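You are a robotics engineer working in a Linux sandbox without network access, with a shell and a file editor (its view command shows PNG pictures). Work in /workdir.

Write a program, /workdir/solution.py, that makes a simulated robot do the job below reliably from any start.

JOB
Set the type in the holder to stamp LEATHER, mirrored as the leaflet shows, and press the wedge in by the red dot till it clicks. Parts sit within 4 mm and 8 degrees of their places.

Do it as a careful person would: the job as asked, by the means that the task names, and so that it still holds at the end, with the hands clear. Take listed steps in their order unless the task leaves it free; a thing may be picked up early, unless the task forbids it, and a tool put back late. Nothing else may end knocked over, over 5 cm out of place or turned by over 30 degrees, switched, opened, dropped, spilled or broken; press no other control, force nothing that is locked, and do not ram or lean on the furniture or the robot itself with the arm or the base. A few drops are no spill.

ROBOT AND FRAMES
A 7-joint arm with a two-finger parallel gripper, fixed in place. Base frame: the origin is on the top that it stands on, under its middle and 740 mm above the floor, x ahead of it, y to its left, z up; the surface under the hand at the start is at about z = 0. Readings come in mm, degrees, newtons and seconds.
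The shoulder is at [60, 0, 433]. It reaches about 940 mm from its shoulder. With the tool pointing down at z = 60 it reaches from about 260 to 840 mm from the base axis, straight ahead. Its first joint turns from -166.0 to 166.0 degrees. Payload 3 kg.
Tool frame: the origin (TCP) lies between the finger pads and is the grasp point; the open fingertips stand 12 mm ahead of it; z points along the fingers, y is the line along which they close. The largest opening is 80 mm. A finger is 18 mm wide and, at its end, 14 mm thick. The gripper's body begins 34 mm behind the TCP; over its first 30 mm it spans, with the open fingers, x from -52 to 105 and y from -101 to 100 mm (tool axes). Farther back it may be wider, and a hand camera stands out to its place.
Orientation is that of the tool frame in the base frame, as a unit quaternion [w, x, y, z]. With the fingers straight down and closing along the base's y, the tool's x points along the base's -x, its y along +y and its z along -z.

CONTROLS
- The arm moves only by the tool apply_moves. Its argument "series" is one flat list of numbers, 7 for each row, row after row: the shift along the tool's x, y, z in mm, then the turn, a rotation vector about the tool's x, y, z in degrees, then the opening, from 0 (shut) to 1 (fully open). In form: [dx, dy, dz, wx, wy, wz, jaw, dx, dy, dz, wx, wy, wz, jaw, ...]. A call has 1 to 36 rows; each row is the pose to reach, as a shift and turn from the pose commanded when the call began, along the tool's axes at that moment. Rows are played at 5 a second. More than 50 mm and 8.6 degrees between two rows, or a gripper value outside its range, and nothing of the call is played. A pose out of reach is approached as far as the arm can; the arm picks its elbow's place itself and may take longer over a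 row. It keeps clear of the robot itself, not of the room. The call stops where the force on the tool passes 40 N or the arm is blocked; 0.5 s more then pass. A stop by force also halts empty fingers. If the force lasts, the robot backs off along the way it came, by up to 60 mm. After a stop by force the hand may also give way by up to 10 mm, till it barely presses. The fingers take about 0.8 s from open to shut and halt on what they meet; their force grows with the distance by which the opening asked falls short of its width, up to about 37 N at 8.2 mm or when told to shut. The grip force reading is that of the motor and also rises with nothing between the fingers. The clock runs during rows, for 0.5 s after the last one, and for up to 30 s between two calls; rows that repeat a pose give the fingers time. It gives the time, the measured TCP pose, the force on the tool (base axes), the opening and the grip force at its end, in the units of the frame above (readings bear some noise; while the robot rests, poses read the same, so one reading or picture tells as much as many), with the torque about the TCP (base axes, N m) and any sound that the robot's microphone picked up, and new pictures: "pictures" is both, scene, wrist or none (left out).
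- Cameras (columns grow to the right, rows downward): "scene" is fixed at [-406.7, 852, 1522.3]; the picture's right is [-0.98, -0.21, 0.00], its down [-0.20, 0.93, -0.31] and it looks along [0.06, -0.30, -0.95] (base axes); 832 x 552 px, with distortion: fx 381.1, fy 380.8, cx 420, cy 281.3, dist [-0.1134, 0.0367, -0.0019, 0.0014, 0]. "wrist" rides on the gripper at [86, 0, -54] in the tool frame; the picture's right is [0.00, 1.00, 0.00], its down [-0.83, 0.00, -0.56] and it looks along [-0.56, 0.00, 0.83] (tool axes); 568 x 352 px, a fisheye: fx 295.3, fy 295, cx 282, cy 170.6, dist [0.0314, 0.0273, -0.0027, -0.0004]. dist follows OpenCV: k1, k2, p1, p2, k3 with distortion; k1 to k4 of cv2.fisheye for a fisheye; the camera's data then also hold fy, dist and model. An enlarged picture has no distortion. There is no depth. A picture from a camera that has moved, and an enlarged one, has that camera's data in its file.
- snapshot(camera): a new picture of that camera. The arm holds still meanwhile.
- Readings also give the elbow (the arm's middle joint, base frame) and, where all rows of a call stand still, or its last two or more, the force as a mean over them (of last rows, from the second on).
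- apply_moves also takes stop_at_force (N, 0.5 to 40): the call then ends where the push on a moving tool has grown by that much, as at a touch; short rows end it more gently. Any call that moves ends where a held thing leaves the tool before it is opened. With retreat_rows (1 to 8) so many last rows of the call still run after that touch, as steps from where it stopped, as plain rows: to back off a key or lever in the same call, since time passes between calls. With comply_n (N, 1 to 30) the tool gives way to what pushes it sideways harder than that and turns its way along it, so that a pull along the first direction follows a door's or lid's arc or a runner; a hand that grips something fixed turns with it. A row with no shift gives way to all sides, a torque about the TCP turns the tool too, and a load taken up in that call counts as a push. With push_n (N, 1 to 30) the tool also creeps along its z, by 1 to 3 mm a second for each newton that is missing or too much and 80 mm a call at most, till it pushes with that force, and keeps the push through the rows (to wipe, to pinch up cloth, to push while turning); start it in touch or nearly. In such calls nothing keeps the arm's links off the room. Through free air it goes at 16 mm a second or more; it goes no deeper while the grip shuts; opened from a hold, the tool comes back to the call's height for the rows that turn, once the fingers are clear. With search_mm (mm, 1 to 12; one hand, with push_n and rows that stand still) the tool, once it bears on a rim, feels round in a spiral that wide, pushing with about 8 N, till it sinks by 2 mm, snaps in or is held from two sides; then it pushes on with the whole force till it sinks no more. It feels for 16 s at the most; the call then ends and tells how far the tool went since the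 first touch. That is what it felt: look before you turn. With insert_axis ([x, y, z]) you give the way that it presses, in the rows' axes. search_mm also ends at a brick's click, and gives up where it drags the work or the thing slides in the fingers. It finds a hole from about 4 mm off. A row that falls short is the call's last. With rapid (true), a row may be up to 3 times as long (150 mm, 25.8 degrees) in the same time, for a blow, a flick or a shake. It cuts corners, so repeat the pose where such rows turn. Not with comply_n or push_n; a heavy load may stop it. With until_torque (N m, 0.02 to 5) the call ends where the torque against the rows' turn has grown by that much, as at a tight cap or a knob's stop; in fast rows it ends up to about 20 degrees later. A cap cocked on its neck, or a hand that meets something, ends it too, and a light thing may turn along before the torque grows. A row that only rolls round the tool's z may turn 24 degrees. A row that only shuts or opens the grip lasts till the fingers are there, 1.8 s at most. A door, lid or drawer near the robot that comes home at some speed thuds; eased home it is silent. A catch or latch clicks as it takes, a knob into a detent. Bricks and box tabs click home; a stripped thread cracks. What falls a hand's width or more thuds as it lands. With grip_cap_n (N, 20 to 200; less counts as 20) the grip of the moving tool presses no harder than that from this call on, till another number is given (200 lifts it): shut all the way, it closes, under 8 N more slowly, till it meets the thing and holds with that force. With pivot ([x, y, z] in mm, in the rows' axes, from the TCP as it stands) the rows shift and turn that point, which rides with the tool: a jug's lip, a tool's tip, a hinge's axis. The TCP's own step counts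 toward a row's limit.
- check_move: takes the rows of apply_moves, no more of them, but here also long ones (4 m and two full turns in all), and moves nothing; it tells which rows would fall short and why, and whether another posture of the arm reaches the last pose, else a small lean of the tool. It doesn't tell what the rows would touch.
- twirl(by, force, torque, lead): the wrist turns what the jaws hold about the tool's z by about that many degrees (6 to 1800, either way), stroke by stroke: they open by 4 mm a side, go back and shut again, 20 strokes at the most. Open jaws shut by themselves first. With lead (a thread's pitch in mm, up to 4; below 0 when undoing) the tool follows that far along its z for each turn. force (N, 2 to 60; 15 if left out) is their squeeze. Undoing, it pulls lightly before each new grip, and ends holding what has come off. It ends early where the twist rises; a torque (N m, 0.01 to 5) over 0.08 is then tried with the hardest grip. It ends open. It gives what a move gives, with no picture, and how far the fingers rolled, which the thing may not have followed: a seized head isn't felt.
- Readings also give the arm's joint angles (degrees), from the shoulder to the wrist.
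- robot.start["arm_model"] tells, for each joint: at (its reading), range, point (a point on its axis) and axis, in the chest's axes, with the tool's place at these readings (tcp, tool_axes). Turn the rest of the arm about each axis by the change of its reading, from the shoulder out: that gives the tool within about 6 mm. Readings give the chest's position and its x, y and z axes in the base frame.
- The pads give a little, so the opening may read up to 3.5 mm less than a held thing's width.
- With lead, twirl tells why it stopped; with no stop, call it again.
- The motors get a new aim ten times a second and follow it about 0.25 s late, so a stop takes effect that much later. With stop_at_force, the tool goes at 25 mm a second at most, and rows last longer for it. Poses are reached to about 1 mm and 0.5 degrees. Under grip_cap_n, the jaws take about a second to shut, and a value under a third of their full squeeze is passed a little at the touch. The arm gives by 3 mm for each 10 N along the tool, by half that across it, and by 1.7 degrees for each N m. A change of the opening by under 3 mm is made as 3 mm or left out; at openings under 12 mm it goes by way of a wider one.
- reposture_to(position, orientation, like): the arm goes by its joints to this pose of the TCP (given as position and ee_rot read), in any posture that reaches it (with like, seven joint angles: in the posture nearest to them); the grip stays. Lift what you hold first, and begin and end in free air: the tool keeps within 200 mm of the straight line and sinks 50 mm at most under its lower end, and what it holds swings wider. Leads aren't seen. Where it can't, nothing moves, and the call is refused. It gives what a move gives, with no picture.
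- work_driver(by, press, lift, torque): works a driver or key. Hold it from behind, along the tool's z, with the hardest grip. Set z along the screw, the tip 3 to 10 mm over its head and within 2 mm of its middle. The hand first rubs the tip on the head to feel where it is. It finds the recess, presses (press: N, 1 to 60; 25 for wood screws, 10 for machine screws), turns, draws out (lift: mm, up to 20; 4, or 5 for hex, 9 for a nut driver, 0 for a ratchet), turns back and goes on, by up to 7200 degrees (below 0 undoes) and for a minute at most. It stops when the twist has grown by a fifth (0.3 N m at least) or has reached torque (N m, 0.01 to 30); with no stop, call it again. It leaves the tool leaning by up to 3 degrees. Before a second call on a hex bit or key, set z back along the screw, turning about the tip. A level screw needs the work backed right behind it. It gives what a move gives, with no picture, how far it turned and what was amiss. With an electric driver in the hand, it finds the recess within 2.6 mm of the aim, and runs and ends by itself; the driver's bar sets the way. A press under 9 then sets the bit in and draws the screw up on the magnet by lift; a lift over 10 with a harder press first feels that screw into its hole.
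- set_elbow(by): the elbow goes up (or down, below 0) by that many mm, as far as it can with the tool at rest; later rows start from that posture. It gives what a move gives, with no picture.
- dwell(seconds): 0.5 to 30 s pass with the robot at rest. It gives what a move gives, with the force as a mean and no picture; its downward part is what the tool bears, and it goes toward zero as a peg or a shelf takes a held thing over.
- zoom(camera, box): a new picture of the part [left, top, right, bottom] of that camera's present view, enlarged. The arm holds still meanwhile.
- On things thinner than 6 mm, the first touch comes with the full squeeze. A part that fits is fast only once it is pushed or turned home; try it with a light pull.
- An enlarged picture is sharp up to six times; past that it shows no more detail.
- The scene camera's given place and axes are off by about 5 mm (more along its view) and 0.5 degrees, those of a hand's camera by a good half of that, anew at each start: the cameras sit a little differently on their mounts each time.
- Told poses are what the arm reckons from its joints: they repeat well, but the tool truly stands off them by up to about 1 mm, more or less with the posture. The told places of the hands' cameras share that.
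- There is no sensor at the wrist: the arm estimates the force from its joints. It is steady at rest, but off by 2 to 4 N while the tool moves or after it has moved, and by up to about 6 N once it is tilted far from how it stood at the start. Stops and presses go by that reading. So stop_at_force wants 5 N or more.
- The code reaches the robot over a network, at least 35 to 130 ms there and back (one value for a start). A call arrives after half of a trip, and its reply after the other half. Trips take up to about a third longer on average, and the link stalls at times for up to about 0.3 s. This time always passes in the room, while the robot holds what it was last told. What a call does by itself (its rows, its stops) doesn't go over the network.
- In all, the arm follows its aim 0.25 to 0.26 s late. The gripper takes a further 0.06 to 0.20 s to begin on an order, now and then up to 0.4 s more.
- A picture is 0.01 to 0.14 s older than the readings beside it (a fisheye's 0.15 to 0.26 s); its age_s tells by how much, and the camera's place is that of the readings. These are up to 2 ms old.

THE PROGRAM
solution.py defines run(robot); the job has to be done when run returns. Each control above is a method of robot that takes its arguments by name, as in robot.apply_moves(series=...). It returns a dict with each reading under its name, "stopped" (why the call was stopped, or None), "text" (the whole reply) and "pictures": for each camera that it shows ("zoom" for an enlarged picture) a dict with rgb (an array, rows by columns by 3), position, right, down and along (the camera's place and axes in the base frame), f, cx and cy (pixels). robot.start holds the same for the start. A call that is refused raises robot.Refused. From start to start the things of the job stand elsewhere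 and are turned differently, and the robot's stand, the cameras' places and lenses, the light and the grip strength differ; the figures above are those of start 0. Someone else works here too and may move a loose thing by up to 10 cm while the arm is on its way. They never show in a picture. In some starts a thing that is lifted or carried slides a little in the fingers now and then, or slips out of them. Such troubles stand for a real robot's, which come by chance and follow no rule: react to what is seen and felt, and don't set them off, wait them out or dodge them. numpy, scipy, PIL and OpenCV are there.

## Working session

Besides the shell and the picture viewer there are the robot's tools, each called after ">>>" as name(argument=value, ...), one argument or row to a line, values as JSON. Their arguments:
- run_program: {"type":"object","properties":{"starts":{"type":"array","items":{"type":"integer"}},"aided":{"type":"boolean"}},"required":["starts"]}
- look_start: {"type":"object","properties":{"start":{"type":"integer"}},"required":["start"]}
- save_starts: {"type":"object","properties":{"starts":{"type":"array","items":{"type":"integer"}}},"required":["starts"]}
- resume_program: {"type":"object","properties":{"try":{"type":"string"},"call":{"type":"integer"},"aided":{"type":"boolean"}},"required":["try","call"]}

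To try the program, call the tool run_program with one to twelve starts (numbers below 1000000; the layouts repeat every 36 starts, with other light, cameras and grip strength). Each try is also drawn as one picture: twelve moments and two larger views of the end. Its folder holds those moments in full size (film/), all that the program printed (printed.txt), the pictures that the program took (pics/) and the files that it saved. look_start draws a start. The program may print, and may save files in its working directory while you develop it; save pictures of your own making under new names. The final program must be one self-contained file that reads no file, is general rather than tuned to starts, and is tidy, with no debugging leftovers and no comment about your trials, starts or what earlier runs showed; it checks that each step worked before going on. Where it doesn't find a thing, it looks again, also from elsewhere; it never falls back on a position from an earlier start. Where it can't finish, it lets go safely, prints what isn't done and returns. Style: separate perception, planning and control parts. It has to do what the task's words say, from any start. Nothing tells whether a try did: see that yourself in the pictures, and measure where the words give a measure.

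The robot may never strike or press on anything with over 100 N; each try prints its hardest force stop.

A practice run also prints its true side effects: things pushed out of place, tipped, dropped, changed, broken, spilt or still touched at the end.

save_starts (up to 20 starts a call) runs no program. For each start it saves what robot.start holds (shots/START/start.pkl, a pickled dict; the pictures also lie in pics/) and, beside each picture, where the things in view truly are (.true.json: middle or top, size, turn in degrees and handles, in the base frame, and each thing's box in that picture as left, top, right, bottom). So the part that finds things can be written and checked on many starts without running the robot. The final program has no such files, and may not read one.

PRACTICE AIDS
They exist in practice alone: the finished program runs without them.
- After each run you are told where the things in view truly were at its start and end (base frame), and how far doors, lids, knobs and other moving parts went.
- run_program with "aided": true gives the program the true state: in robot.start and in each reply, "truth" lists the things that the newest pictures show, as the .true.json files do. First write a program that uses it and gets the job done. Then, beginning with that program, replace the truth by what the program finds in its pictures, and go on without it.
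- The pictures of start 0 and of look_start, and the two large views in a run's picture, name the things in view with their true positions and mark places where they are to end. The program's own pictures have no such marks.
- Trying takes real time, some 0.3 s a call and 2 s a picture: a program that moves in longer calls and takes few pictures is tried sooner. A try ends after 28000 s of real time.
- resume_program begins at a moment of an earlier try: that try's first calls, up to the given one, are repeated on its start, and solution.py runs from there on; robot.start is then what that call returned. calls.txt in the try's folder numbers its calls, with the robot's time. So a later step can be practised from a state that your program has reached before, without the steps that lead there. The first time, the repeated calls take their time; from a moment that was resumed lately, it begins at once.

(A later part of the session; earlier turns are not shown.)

>>> run_program(
  starts=[1],
)

```text
start 1: the program ran to its end; ended at 79 s after 49 calls; force stops 0; side effects: none; picture: runs/010_start1/film.png
truly, at the start (base frame, mm): letter l type middle [371.0, 31.0, 12.0], turned 150.0 degrees; letter e type middle [391.0, 93.0, 12.0], turned -172.0 degrees; letter a type middle [623.0, -127.0, 12.0], turned 130.0 degrees; letter t type middle [290.0, -21.0, 12.0], turned -12.0 degrees; letter h type middle [697.0, -440.0, 12.0], turned -80.0 degrees; letter e type middle [570.0, -225.0, 12.0], turned -31.0 degrees; letter r type middle [290.0, 119.0, 12.0], turned -13.0 degrees; locking wedge middle [680.0, -236.0, 8.0], turned -73.0 degrees; letter k type middle [601.0, -283.0, 12.0], turned -51.0 degrees; letter p type middle [601.0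, -184.0, 12.0], turned -40.0 degrees
truly, at the end (base frame, mm): letter l type middle [371.0, 31.0, 12.0], turned 150.0 degrees; letter e type middle [391.0, 93.0, 12.0], turned -172.0 degrees; letter a type middle [623.0, -127.0, 12.0], turned 130.0 degrees; letter t type middle [290.0, -21.0, 12.0], turned -12.0 degrees; letter h type middle [697.0, -440.0, 12.0], turned -80.0 degrees; letter e type middle [570.0, -225.0, 12.0], turned -31.0 degrees; letter r type middle [290.0, 119.0, 12.0], turned -13.0 degrees; locking wedge middle [680.0, -236.0, 8.0], turned -73.0 degrees; letter k type middle [601.0, -283.0, 12.0], turned -51.0 degrees; letter p type middle [601.0, -184.0, 12.0], turned -40.0 degrees
.6, 65.7, -36.9, 103.5, 162.9, 24.0, -122.7]
hop [-44.1  35.    0.7 126.    0.9  64.    1. ] [-43.1, 35.0, -0.1, 125.9, 1.2, 64.1, 0.7] [330.7, -250.0, 100.3] dt 4.4 dq 156.0
STOP stopped in row 22: the force on the tool
45 [330.3, -250.1, 15.0] [0.8, 1.9, 1.0] [-0.19, -0.29, 0.06] [-42.7, 48.3, -0.4, 119.6, 1.7, 57.2, 0.2]
hop [-44.2  40.9   0.7 117.6   0.9  76.5   1. ] [-42.4, 40.8, -0.9, 117.6, 1.8, 76.5, 0.0] [330.3, -249.6, 100.3] dt 1.1 dq 11.0
STOP stopped in row 22: the force on the tool
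55 [330.1, -249.9, 16.8] [-1.1, 4.1, 0.7] [-0.29, -0.37, 0.0] [-42.2, 53.4, -1.1, 110.9, 2.3, 70.5, -0.4]
hop [-44.2  47.5   0.7 108.9   0.9  88.6   1. ] [-43.1, 47.3, -0.5, 109.0, 1.6, 88.5, 0.5] [330.1, -250.3, 100.3] dt 1.0 dq 11.0
STOP stopped in row 15: the force on the tool
65 [330.7, -250.4, 27.9] [-1.4, 3.0, 1.3] [-0.24, -0.63, 0.0] [-42.8, 58.1, -0.7, 102.4, 2.0, 84.3, 0.2]
hop [-44.3  54.5   0.7 100.    1.  100.5   1. ] [-44.6, 54.4, 1.1, 100.1, 0.7, 100.4, 1.1] [330.6, -249.9, 100.2] dt 1.0 dq 11.0
STOP stopped in row 10: the force on the tool
75 [330.2, -250.3, 38.3] [-1.4, 5.0, 0.4] [-0.24, -0.49, 0.18] [-44.2, 63.6, 0.7, 93.6, 0.8, 97.6, 0.9]
hop [-42.8  18.5  -0.  158.7  -0.    2.8   2.2] [-42.5, 18.4, 0.0, 158.8, 1.7, 2.6, 0.7] [329.5, -250.3, 120.4] dt 3.1 dq 99.0
[329.5, -250.3, 120.2] [0.001, 0.382, 0.924, 0.0] [0.0, -0.3, -1.3]
[330.5, -250.1, 120.0] [0.001, 0.382, 0.924, 0.0] [0.3, 0.9, -1.6]
[330.6, -250.1, 118.9] [0.001, 0.382, 0.924, 0.0] [1.0, 0.2, -0.3]
[330.7, -250.1, 119.0] [0.001, 0.382, 0.924, 0.0] [1.0, 0.2, -0.3]
[330.7, -250.1, 119.0] [0.001, 0.382, 0.924, 0.0] [1.2, 0.2, -0.3]
[331.6, -249.8, 119.1] [0.001, 0.382, 0.924, 0.0] [1.8, 1.1, -0.7]
[331.5, -249.8, 119.1] [0.001, 0.382, 0.924, 0.0] [1.6, 1.2, -0.6]
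[329.6, -250.0, 39.7] [0.0, 0.382, 0.924, 0.001] [0.6, -0.4, -0.5] [-43.0, 36.3, 0.5, 152.0, 1.8, -8.3, 0.6]
[329.5, -249.8, 39.8] [0.001, 0.382, 0.924, 0.001] [0.8, -0.5, -0.5]
t: 78.0
position: [685.5, -503.3, 150.6]
ee_rot: [0.001, 0.382, 0.924, 0.0]
ft_force: [-0.1, -0.6, -0.8]
moment: [-0.18, -0.04, -0.09]
gripper_width: 28.1
grip_force: 0.1
joint angles: [-38.7, 78.3, -0.5, 32.5, 0.6, 69.2, 5.9]
elbow: [314.0, -203.8, 416.2]
out of reach, approached as far as the arm can: row 12 (row 12: the arm is stretched; short by 40.0 mm and 0.0 degrees)
joints allow a turn about the tool's z of: [110.0, -220.0]
chest position: [-0.1, -0.1, 433.0]
chest axes: [[1.0, 0.0, 0.0], [0.0, 1.0, 0.0], [0.0, 0.0, 1.0]]
[684.8, -503.1, 159.3]
```

```bash
cd /workdir && ls && cat src/00_base.py && cat src/20_kin.py
```

```text
dev
pics
runs
shots
solution.py
src
start0
survey.py
survey.txt
"""Set a line of brass type in its holder and lock it with the wedge.

The file has five parts: geometry and models, perception, planning, control and the job itself.
Lengths are in mm and angles in degrees; a pose is a 4 x 4 matrix in the base frame.
"""
import itertools
from dataclasses import dataclass

import cv2
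import numpy as np
from scipy import ndimage
from scipy.optimize import least_squares, minimize
from scipy.spatial.transform import Rotation

WORD = "LEATHER"
WEDGE = "wedge"


class Setback(Exception):
    """A step did not work, but a fresh look and another attempt may still do it."""


class GiveUp(Exception):
    """The job cannot be finished."""


# ======================================================================================
# Geometry and models
# ======================================================================================

def pose(rotation=None, position=(0, 0, 0)):
    matrix = np.eye(4)
    if rotation is not None:
        matrix[:3, :3] = rotation
    matrix[:3, 3] = position
    return matrix


def shift(x=0.0, y=0.0, z=0.0):
    return pose(position=(x, y, z))


def turn(axis, degrees):
    return pose(Rotation.from_euler(axis, degrees, degrees=True).as_matrix())


def flat_pose(x, y, yaw, z=0.0):
    return shift(x, y, z) @ turn("z", yaw)


def from_vector(six):
    """The pose that a shift and a rotation vector describe."""
    return pose(Rotation.from_rotvec(six[3:], degrees=True).as_matrix(), six[:3])


def to_vector(matrix):
    return np.r_[matrix[:3, 3], Rotation.from_matrix(matrix[:3, :3]).as_rotvec(degrees=True)]


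def inverse(matrix):
    return pose(matrix[:3, :3].T, -matrix[:3, :3].T @ matrix[:3, 3])


def carry(matrix, points):
    """Points given in a pose's frame, in the frame that the pose is given in."""
    return np.asarray(points, float) @ matrix[:3, :3].T + matrix[:3, 3]


def heading(vector):
    return np.degrees(np.arctan2(vector[1], vector[0]))


def wrap(degrees):
    return (degrees + 180.0) % 360.0 - 180.0


def gap_between(first, second):
    """How far two poses lie apart: (mm, degrees)."""
    six = to_vector(inverse(first) @ second)
    return np.linalg.norm(six[:3]), np.linalg.norm(six[3:])


def box_corners(low, high):
    return np.array(list(itertools.product(*zip(low, high))), float)


def tool_pose(position, yaw, tilt=0.0):
    """Fingers down and the hand camera facing along yaw; a positive tilt raises the camera."""
    return shift(*position) @ turn("z", yaw) @ turn("y", 180.0 + tilt)


# The holder: origin on the table under its middle, x from the red dot to the line's first letter.
PLATE_HALF = (99.0, 40.0)
PLATE_TOP = 12.0
SCREWS = np.array([(x, y, 12.3) for x in (-88.0, 88.0) for y in (-29.0, 29.0)])
SCREW_RADIUS = 4.0
DOT = np.array([-85.0, 0.0, 12.3])
DOT_RADIUS = 6.0
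RAIL_HALF = (69.0, 17.0)
RAIL_TOP = 31.2
CHANNEL_HALF = (59.5, 9.5)
CHANNEL_FLOOR = 22.2

# A part: origin in the middle of its foot, x along the line, y towards the top of its letter.
DEPTH = 18.0
BODY_HEIGHT = 21.0
FACE_HEIGHT = 23.0
WEDGE_FOOT = 10.0
WEDGE_TAPER = 6.0
WIDTHS = {"L": 12.5, "E": 13.5, "A": 16.5, "T": 14.5, "H": 15.5, "R": 15.0,
          "F": 13.0, "P": 14.0, "K": 16.0, WEDGE: 16.0}

# The letters as they are cast, mirrored: the middle lines of their strokes.
STROKE = 2.4
GLYPHS = {
    "L": [[(3.85, 7.4), (3.85, -6.2), (-5.05, -6.2)]],
    "E": [[(-5.55, 6.2), (4.35, 6.2), (4.35, -6.2), (-5.55, -6.2)], [(4.35, 0), (-4.3, 0)]],
    "A": [[(-6.25, -7.25), (-0.45, 6.5), (0.45, 6.5), (6.25, -7.25)], [(-4.2, -2.8), (4.2, -2.8)]],
    "T": [[(-6.05, 6.2), (6.05, 6.2)], [(0, 6.2), (0, -7.4)]],
    "H": [[(-5.35, 7.4), (-5.35, -7.4)], [(5.35, 7.4), (5.35, -7.4)], [(-5.35, 0), (5.35, 0)]],
    "R": [[(5.1, -7.4), (5.1, 6.2), (-1.4, 6.2), (-4.5, 4.3), (-4.5, 1.5), (-1.4, -0.35), (5.1, -0.35)],
          [(-0.4, -0.35), (-5.7, -6.9)]],
    "F": [[(-5.3, 6.2), (4.1, 6.2), (4.1, -7.4)], [(4.1, 0), (-4.05, 0)]],
    "P": [[(4.6, -7.4), (4.6, 6.2), (-1.7, 6.2), (-4.55, 4.3), (-4.55, 1.3), (-1.7, -0.6), (4.6, -0.6)]],
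    "K": [[(5.6, 7.4), (5.6, -7.4)], [(5.6, -0.7), (-5.8, 6.85)], [(1.7, 1.5), (-6.3, -7.0)]],
}

# The leaflet: origin on the table under the middle of its front edge, y towards its back.
BOARD_HALF = 210.0
BOARD_LENGTH = 303.0
BOARD_LEAN = 29.0
LEAFLET_DEPTH = 193.0
DRAWINGS = [  # shade and outline on the board
    (0.25, [(-186, 236), (-72, 222), (-78, 178), (-192, 192)]),
    (0.25, [(-55, 103), (61, 88), (55, 42), (-61, 57)]),
    (0.25, [(74, 91), (196, 91), (196, 40), (74, 40)]),
    (0.55, [(-65, 217), (63, 202), (55, 143), (-65, 143)]),
    (0.55, [(68, 217), (199, 200), (199, 143), (68, 143)]),
    (0.55, [(-177, 84), (-68, 70), (-68, 8), (-190, 8)]),
]
BOARD = turn("x", 90.0 - BOARD_LEAN)

# The gripper, in the tool frame.
FINGER_TIP = 12.0
FINGER_WIDTH = 18.0
FINGER_THICKNESS = 14.0
FULL_OPENING = 80.0


@dataclass(eq=False)
class Part:
    """A piece of type or the wedge. The name is None for a piece whose letter cannot be seen."""
    name: str
    pose: np.ndarray
    width: float

    @property
    def height(self):
        return BODY_HEIGHT if self.name == WEDGE else FACE_HEIGHT

    @property
    def centre(self):
        return carry(self.pose, (0, 0, self.height / 2))

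    @property
    def upright(self):
        return self.pose[2, 2] > 0.9

    def corners(self):
        """The corners of the box around the part, in its own frame."""
        return box_corners((-self.width / 2, -DEPTH / 2, 0), (self.width / 2, DEPTH / 2, self.height))

    def moved(self, new_pose):
        return Part(self.name, new_pose, self.width)

    def resting(self, rotation, x, y, ground=0.0):
        """The part turned as given, at rest on the ground with its centre over x, y."""
        placed = rotation @ shift(z=-self.height / 2)
        return self.moved(shift(x, y, ground - carry(placed, self.corners())[:, 2].min()) @ placed)


def place_in_line(index):
    """Where along the channel the word's letter of this index stands when the line is closed up."""
    widths = [WIDTHS[letter] for letter in WORD]
    return CHANNEL_HALF[0] - sum(widths[:index]) - widths[index] / 2


# ======================================================================================
# Planning
# ======================================================================================

class Chain:
    """The arm's kinematics, for many postures at once."""

    LIMIT_MARGIN = 4.0

    def __init__(self, start):
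        model = start["arm_model"]
        chest = np.array(start["chest position"], float)
        self.reference = np.array(model["at"], float)
        self.low, self.high = np.array(model["range"], float).T + [[self.LIMIT_MARGIN], [-self.LIMIT_MARGIN]]
        self.points = np.array(model["point"], float) + chest
        self.axes = np.array(model["axis"], float)
        self.axes /= np.linalg.norm(self.axes, axis=1, keepdims=True)
        self.cross = np.array([np.cross(np.eye(3), axis) for axis in self.axes])
        self.tool = pose(Rotation.from_matrix(np.array(model["tool_axes"]).T).as_matrix(), model["tcp"] + chest)
        self.shoulder = self.points[0]
        self.ball_links, self.ball_centres, self.ball_radii = map(np.array, zip(*self._balls()))

    def _balls(self):
        """Balls that cover the moving links: (link, centre in the reference posture, radius)."""
        wrist, along, across = self.points[4], self.axes[4], self.axes[5]
        up = -self.tool[:3, 2]
        over_tool = self.tool[:3, 3] + up * np.dot(wrist - self.tool[:3, 3], up)
        yield from ((2, self.points[2] - self.axes[2] * back, 66) for back in (40, 120))
        yield from ((3, self.points[3] + self.axes[3] * side, 66) for side in (-50, 50))
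        yield from ((4, wrist - along * back, 62) for back in (230, 300))
        yield from ((4, wrist - along * back + across * 70, 42) for back in (70, 120, 170))
        yield from ((4, wrist + across * side, 56) for side in (0, 35, 70))
        yield from ((5, over_tool + up * rise, 52) for rise in (-25, 35))
        yield 5, (wrist + over_tool) / 2, 56
        yield 6, carry(self.tool, (0, 0, -130)), 46
        yield 6, carry(self.tool, (42, 42, -125)), 34

    def links(self, joints):
        """How each link has moved from the reference posture: rotations and shifts."""
        angles = np.radians(joints - self.reference)[:, :, None, None]
        steps = np.eye(3) + np.sin(angles) * self.cross + (1 - np.cos(angles)) * (self.cross @ self.cross)
        offsets = self.points - np.einsum("njab,jb->nja", steps, self.points)
        for j in range(1, 7):
            offsets[:, j] = offsets[:, j - 1] + np.einsum("nab,nb->na", steps[:, j - 1], offsets[:, j])
            steps[:, j] = steps[:, j - 1] @ steps[:, j]
        return steps, offsets

    def _tools(self, rotations, offsets):
        last = np.tile(np.eye(4), (len(rotations), 1, 1))
        last[:, :3, :3], last[:, :3, 3] = rotations[:, 6], offsets[:, 6]
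        return last @ self.tool

    def tools(self, joints):
        return self._tools(*self.links(np.atleast_2d(joints)))

    def balls(self, joints):
        rotations, offsets = self.links(joints)
        return (np.einsum("nkab,kb->nka", rotations[:, self.ball_links], self.ball_centres)
                + offsets[:, self.ball_links])

    def solve(self, targets, seeds, rounds=40):
        """Postures near the seeds that reach the target poses, and which of them truly do."""
        joints = np.clip(np.array(seeds, float), self.low, self.high)
        lever = 300.0
        reached = np.zeros(len(joints), bool)
        for _ in range(rounds):
            live = np.flatnonzero(~reached)
            rotations, offsets = self.links(joints[live])
            tools = self._tools(rotations, offsets)
            twist = Rotation.from_matrix(targets[live, :3, :3] @ tools[:, :3, :3].transpose(0, 2, 1)).as_rotvec()
            error = np.c_[(targets[live, :3, 3] - tools[:, :3, 3]) / lever, twist]
            size = np.linalg.norm(error, axis=1)
            reached[live] = size < 0.002
            if reached.all():
                break
            axes = np.einsum("njab,jb->nja", rotations, self.axes)
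            points = np.einsum("njab,jb->nja", rotations, self.points) + offsets
            jacobian = np.concatenate([np.cross(axes, tools[:, None, :3, 3] - points) / lever, axes], axis=2)
            damping = np.eye(6) * (1e-4 + 0.05 * size ** 2)[:, None, None]
            for _ in range(2):
                normal = jacobian.transpose(0, 2, 1) @ jacobian + damping
                step = (jacobian @ np.linalg.solve(normal, error[:, :, None]))[:, :, 0]
                jacobian[((joints[live] <= self.low) & (step < 0)) | ((joints[live] >= self.high) & (step > 0))] = 0
            step *= np.minimum(1, 0.35 / (np.abs(step).max(axis=1, keepdims=True) + 1e-9))
            joints[live] = np.clip(joints[live] + np.degrees(step), self.low, self.high)
        return joints, reached

    def seeds(self, targets, forearm_roll):
        """Elbow-up postures that roughly face the targets, with the forearm rolled as given."""
        away = targets[:, :3, 3] - 150 * targets[:, :3, 2] - self.shoulder
        reach = np.hypot(away[:, 0], away[:, 1])
        joints = np.zeros((len(targets), 7))
        joints[:, 0] = heading(away.T)
        joints[:, 1] = np.interp(reach, (200, 450, 780), (10, 35, 75))
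        joints[:, 3] = np.interp(reach, (200, 450, 780), (165, 135, 55))
        joints[:, 4] = forearm_roll
        joints[:, 5] = 30
        relative = self.tools(joints)[:, :3, :3].transpose(0, 2, 1) @ targets[:, :3, :3]
        spin = np.degrees(np.arctan2(relative[:, 1, 0] - relative[:, 0, 1], relative[:, 0, 0] + relative[:, 1, 1]))
        middle = (self.low[6] + self.high[6]) / 2
        joints[:, 6] = middle + wrap(spin - middle)
        return joints
```

```bash
cd /workdir && cat dev/lib.py && cat dev/e5.py && head -60 runs/010_start1/printed.txt
```

```text
import numpy as np, pickle, cv2
from scipy.spatial.transform import Rotation as Rot
def quat(R):
    q=Rot.from_matrix(R).as_quat(); return [q[3],q[0],q[1],q[2]]
def mat(q): return Rot.from_quat([q[1],q[2],q[3],q[0]]).as_matrix()
def rx(a): return Rot.from_euler('x',a,degrees=True).as_matrix()
def ry(a): return Rot.from_euler('y',a,degrees=True).as_matrix()
def rz(a): return Rot.from_euler('z',a,degrees=True).as_matrix()
def down(yaw,tilt=0): return rz(yaw)@np.diag([-1.,1,-1])@ry(tilt)
CAM=np.array([86.,0,-54]); ALONG=np.array([-0.5605,0,0.8282])
def project(pic,P):
    P=np.atleast_2d(P)-pic['position']
    c=np.c_[P@pic['right'],P@pic['down'],P@pic['along']]
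    x=c[:,:2]/c[:,2:]
    m=pic.get('model')
    if m=='fisheye':
        r=np.hypot(c[:,0],c[:,1])+1e-12; th=np.arctan2(r,c[:,2]); k=pic['dist']
        x=c[:,:2]*(th*(1+k[0]*th**2+k[1]*th**4+k[2]*th**6+k[3]*th**8)/r)[:,None]
    elif m=='radial':
        k1,k2,p1,p2,k3=pic['dist']; r2=(x**2).sum(1); a,b=x.T
        s=1+k1*r2+k2*r2**2+k3*r2**3
        x=np.c_[a*s+2*p1*a*b+p2*(r2+2*a*a),b*s+p1*(r2+2*b*b)+2*p2*a*b]
    return x*[pic['f'],pic.get('fy',pic['f'])]+[pic['cx'],pic['cy']]
class Arm:
    def __init__(s,robot):
        s.r=robot; s.last=robot.start; s.p=np.array(robot.start['position']); s.R=mat(robot.start['ee_rot']); s.jaw=1.0
        s.wr=robot.start['pictures'].get('wrist'); s.sc=robot.start['pictures'].get('scene'); s.log=[]
    def go(s,p,R,jaw=None,step=40,turn=8,**kw):
        p=np.array(p,float); jaw=s.jaw if jaw is None else jaw
        d=s.R.T@(p-s.p); w=Rot.from_matrix(s.R.T@R).as_rotvec(degrees=True)
        n=int(max(1,np.ceil(np.linalg.norm(d)/step),np.ceil(np.linalg.norm(w)/turn)))
        rows=[[*(d*i/n),*(w*i/n),jaw] for i in range(1,n+1)]
        rows+= [rows[-1]]*kw.pop('hold',0)
        r=s.r.apply_moves(series=[float(x) for row in rows for x in row],**kw)
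        s.p,s.R,s.jaw,s.last=p,R,jaw,r
        if r['stopped']:
            s.p=np.array(r['position']); s.R=mat(r['ee_rot']); print('STOP',r['stopped'][:40])
        return r
    def rep(s,p,R,**kw):
        r=s.r.reposture_to(position=[float(x) for x in p],orientation=[float(x) for x in quat(R)],**kw)
        s.p,s.R,s.last=np.array(p,float),R,r
        return r
    def camnow(s):
        R=mat(s.last['ee_rot']); p=np.array(s.last['position'])
        c=dict(s.wr); c.update(position=p+R@CAM,right=R[:,1],along=R@ALONG,down=R@np.array([-ALONG[2],0,ALONG[0]])); return c
    def zoom(s,P,half=48,tag='',cam='wrist'):
        c=s.camnow() if cam=='wrist' else s.sc
        u,v=project(c,P)[0]; H,W=c['rgb'].shape[:2]
        u=np.clip(u,half,W-half); v=np.clip(v,half,H-half)
        r=s.r.zoom(camera=cam,box=[int(u-half),int(v-half),int(u+half),int(v+half)])
        z=r['pictures']['zoom']; s.log.append(dict(tag=tag,pic=z,pos=s.last['position'],rot=s.last['ee_rot'],j=s.last['joint angles'],w=s.last['gripper_width']))
        return z
    def look(s,P,yaw,tilt,dist):
        R=down(yaw,tilt); return np.array(P)-R@(CAM+ALONG*dist),R
    def save(s): pickle.dump(s.log,open('log.pkl','wb'))
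def backproject(pic,uv,z):
    uv=np.atleast_2d(uv).astype(float)
    d=(uv[:,:1]-pic['cx'])/pic['f']*pic['right']+(uv[:,1:]-pic['cy'])/pic.get('fy',pic['f'])*pic['down']+pic['along']
    return pic['position']+d*((z-pic['position'][2])/d[:,2:])
def run(robot):
    a=Arm(robot); ch=Chain(robot.start)
    def hop(p,yaw,tilt,rolls=(0,70,-70,130,-130)):
        T=tool_pose(p,yaw,tilt); Ts=np.array([T]*len(rolls))
        q,ok=ch.solve(Ts,ch.seeds(Ts,np.array(rolls))); q=q[ok][0]
        t0=a.last['t']; q0=np.array(a.last['joint angles'])
        r=a.rep(p,T[:3,:3],like=[float(x) for x in q]); print('hop',q.round(1),r['joint angles'],r['position'],'dt',round(r['t']-t0,2),'dq',np.abs(q-q0).max().round())
        return T
    a.go([400,-330,150],down(-45),jaw=0.35)
    for p,yaw,tilt in (([520,-420],-45,-25),([520,-420],-45,-35),([520,-420],-45,-45),([330,-250],-45,45),([330,-250],-45,55),([330,-250],-45,65),([330,-250],-45,75)):
        T=hop([*p,100],yaw,tilt)
        a.go([*p,55],T[:3,:3])
        r=a.go([*p,5],T[:3,:3],step=2,stop_at_force=5)
        print(tilt,r['position'],r['ft_force'],r['moment'],r['joint angles'])
        a.zoom([*p,60],60,'grip',cam='scene')
        a.go([*p,110],T[:3,:3])
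    T=hop([330,-250,120],-45,0)
    for i in range(6):
        r=a.go([330+0.3*i,-250,120-0.3*i],T[:3,:3]); print(r['position'],r['ee_rot'],r['ft_force'])
    r=robot.dwell(seconds=1); print(r['position'],r['ee_rot'],r['ft_force'])
    r=a.go([330,-250,40],T[:3,:3]); print(r['position'],r['ee_rot'],r['ft_force'],r['joint angles'])
    r=robot.dwell(seconds=1); print(r['position'],r['ee_rot'],r['ft_force'])
    r=a.go([330,-250,150],T[:3,:3])
    r=a.go([750,-550,150],T[:3,:3]); print(r['text'])
    r=a.go(a.p+[0,0,10],T[:3,:3]); print(r['position'])
    a.save()
hop [-39.8  44.3  -2.4 121.2  -0.6 -10.5   4.4] [-40.0, 44.3, -1.8, 121.3, 2.5, -10.6, 1.5] [519.5, -419.9, 100.0] dt 1.5 dq 28.0
STOP stopped in row 23: the force on the tool
-25 [519.6, -419.9, 15.0] [0.4, -1.3, -1.4] [-0.18, -0.13, 0.0] [-40.5, 57.9, -1.3, 112.7, 2.4, -15.7, 1.7]
hop [-3.820e+01  4.770e+01 -3.900e+00  1.231e+02  1.000e-01 -2.570e+01
  5.000e+00] [-37.9, 47.8, -4.0, 123.1, 0.4, -25.8, 4.8] [520.2, -419.4, 99.9] dt 1.2 dq 16.0
STOP stopped in row 22: the force on the tool
-35 [520.2, -420.3, 15.3] [0.7, -2.6, -1.7] [-0.14, -0.15, 0.0] [-38.4, 61.8, -3.6, 113.4, 0.6, -30.1, 5.3]
hop [  -3.9   52.8  -34.3  108.8  160.    19.6 -129.6] [-0.8, 54.5, -37.1, 109.2, 157.5, 20.6, -124.1] [519.8, -420.4, 100.0] dt 4.5 dq 160.0
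STOP stopped in row 15: the force on the tool
-45 [519.8, -420.6, 32.1] [1.1, -3.0, 0.1] [-0.24, 0.19, 0.05] [-0.6, 65.7, -36.9, 103.5, 162.9, 24.0, -122.7]
hop [-44.1  35.    0.7 126.    0.9  64.    1. ] [-43.1, 35.0, -0.1, 125.9, 1.2, 64.1, 0.7] [330.7, -250.0, 100.3] dt 4.4 dq 156.0
STOP stopped in row 22: the force on the tool
45 [330.3, -250.1, 15.0] [0.8, 1.9, 1.0] [-0.19, -0.29, 0.06] [-42.7, 48.3, -0.4, 119.6, 1.7, 57.2, 0.2]
hop [-44.2  40.9   0.7 117.6   0.9  76.5   1. ] [-42.4, 40.8, -0.9, 117.6, 1.8, 76.5, 0.0] [330.3, -249.6, 100.3] dt 1.1 dq 11.0
STOP stopped in row 22: the force on the tool
55 [330.1, -249.9, 16.8] [-1.1, 4.1, 0.7] [-0.29, -0.37, 0.0] [-42.2, 53.4, -1.1, 110.9, 2.3, 70.5, -0.4]
hop [-44.2  47.5   0.7 108.9   0.9  88.6   1. ] [-43.1, 47.3, -0.5, 109.0, 1.6, 88.5, 0.5] [330.1, -250.3, 100.3] dt 1.0 dq 11.0
STOP stopped in row 15: the force on the tool
65 [330.7, -250.4, 27.9] [-1.4, 3.0, 1.3] [-0.24, -0.63, 0.0] [-42.8, 58.1, -0.7, 102.4, 2.0, 84.3, 0.2]
hop [-44.3  54.5   0.7 100.    1.  100.5   1. ] [-44.6, 54.4, 1.1, 100.1, 0.7, 100.4, 1.1] [330.6, -249.9, 100.2] dt 1.0 dq 11.0
STOP stopped in row 10: the force on the tool
75 [330.2, -250.3, 38.3] [-1.4, 5.0, 0.4] [-0.24, -0.49, 0.18] [-44.2, 63.6, 0.7, 93.6, 0.8, 97.6, 0.9]
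hop [-42.8  18.5  -0.  158.7  -0.    2.8   2.2] [-42.5, 18.4, 0.0, 158.8, 1.7, 2.6, 0.7] [329.5, -250.3, 120.4] dt 3.1 dq 99.0
[329.5, -250.3, 120.2] [0.001, 0.382, 0.924, 0.0] [0.0, -0.3, -1.3]
[330.5, -250.1, 120.0] [0.001, 0.382, 0.924, 0.0] [0.3, 0.9, -1.6]
[330.6, -250.1, 118.9] [0.001, 0.382, 0.924, 0.0] [1.0, 0.2, -0.3]
[330.7, -250.1, 119.0] [0.001, 0.382, 0.924, 0.0] [1.0, 0.2, -0.3]
[330.7, -250.1, 119.0] [0.001, 0.382, 0.924, 0.0] [1.2, 0.2, -0.3]
[331.6, -249.8, 119.1] [0.001, 0.382, 0.924, 0.0] [1.8, 1.1, -0.7]
[331.5, -249.8, 119.1] [0.001, 0.382, 0.924, 0.0] [1.6, 1.2, -0.6]
[329.6, -250.0, 39.7] [0.0, 0.382, 0.924, 0.001] [0.6, -0.4, -0.5] [-43.0, 36.3, 0.5, 152.0, 1.8, -8.3, 0.6]
[329.5, -249.8, 39.8] [0.001, 0.382, 0.924, 0.001] [0.8, -0.5, -0.5]
t: 78.0
position: [685.5, -503.3, 150.6]
ee_rot: [0.001, 0.382, 0.924, 0.0]
ft_force: [-0.1, -0.6, -0.8]
moment: [-0.18, -0.04, -0.09]
gripper_width: 28.1
grip_force: 0.1
joint angles: [-38.7, 78.3, -0.5, 32.5, 0.6, 69.2, 5.9]
elbow: [314.0, -203.8, 416.2]
out of reach, approached as far as the arm can: row 12 (row 12: the arm is stretched; short by 40.0 mm and 0.0 degrees)
joints allow a turn about the tool's z of: [110.0, -220.0]
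chest position: [-0.1, -0.1, 433.0]
chest axes: [[1.0, 0.0, 0.0], [0.0, 1.0, 0.0], [0.0, 0.0, 1.0]]
[684.8, -503.1, 159.3]
```

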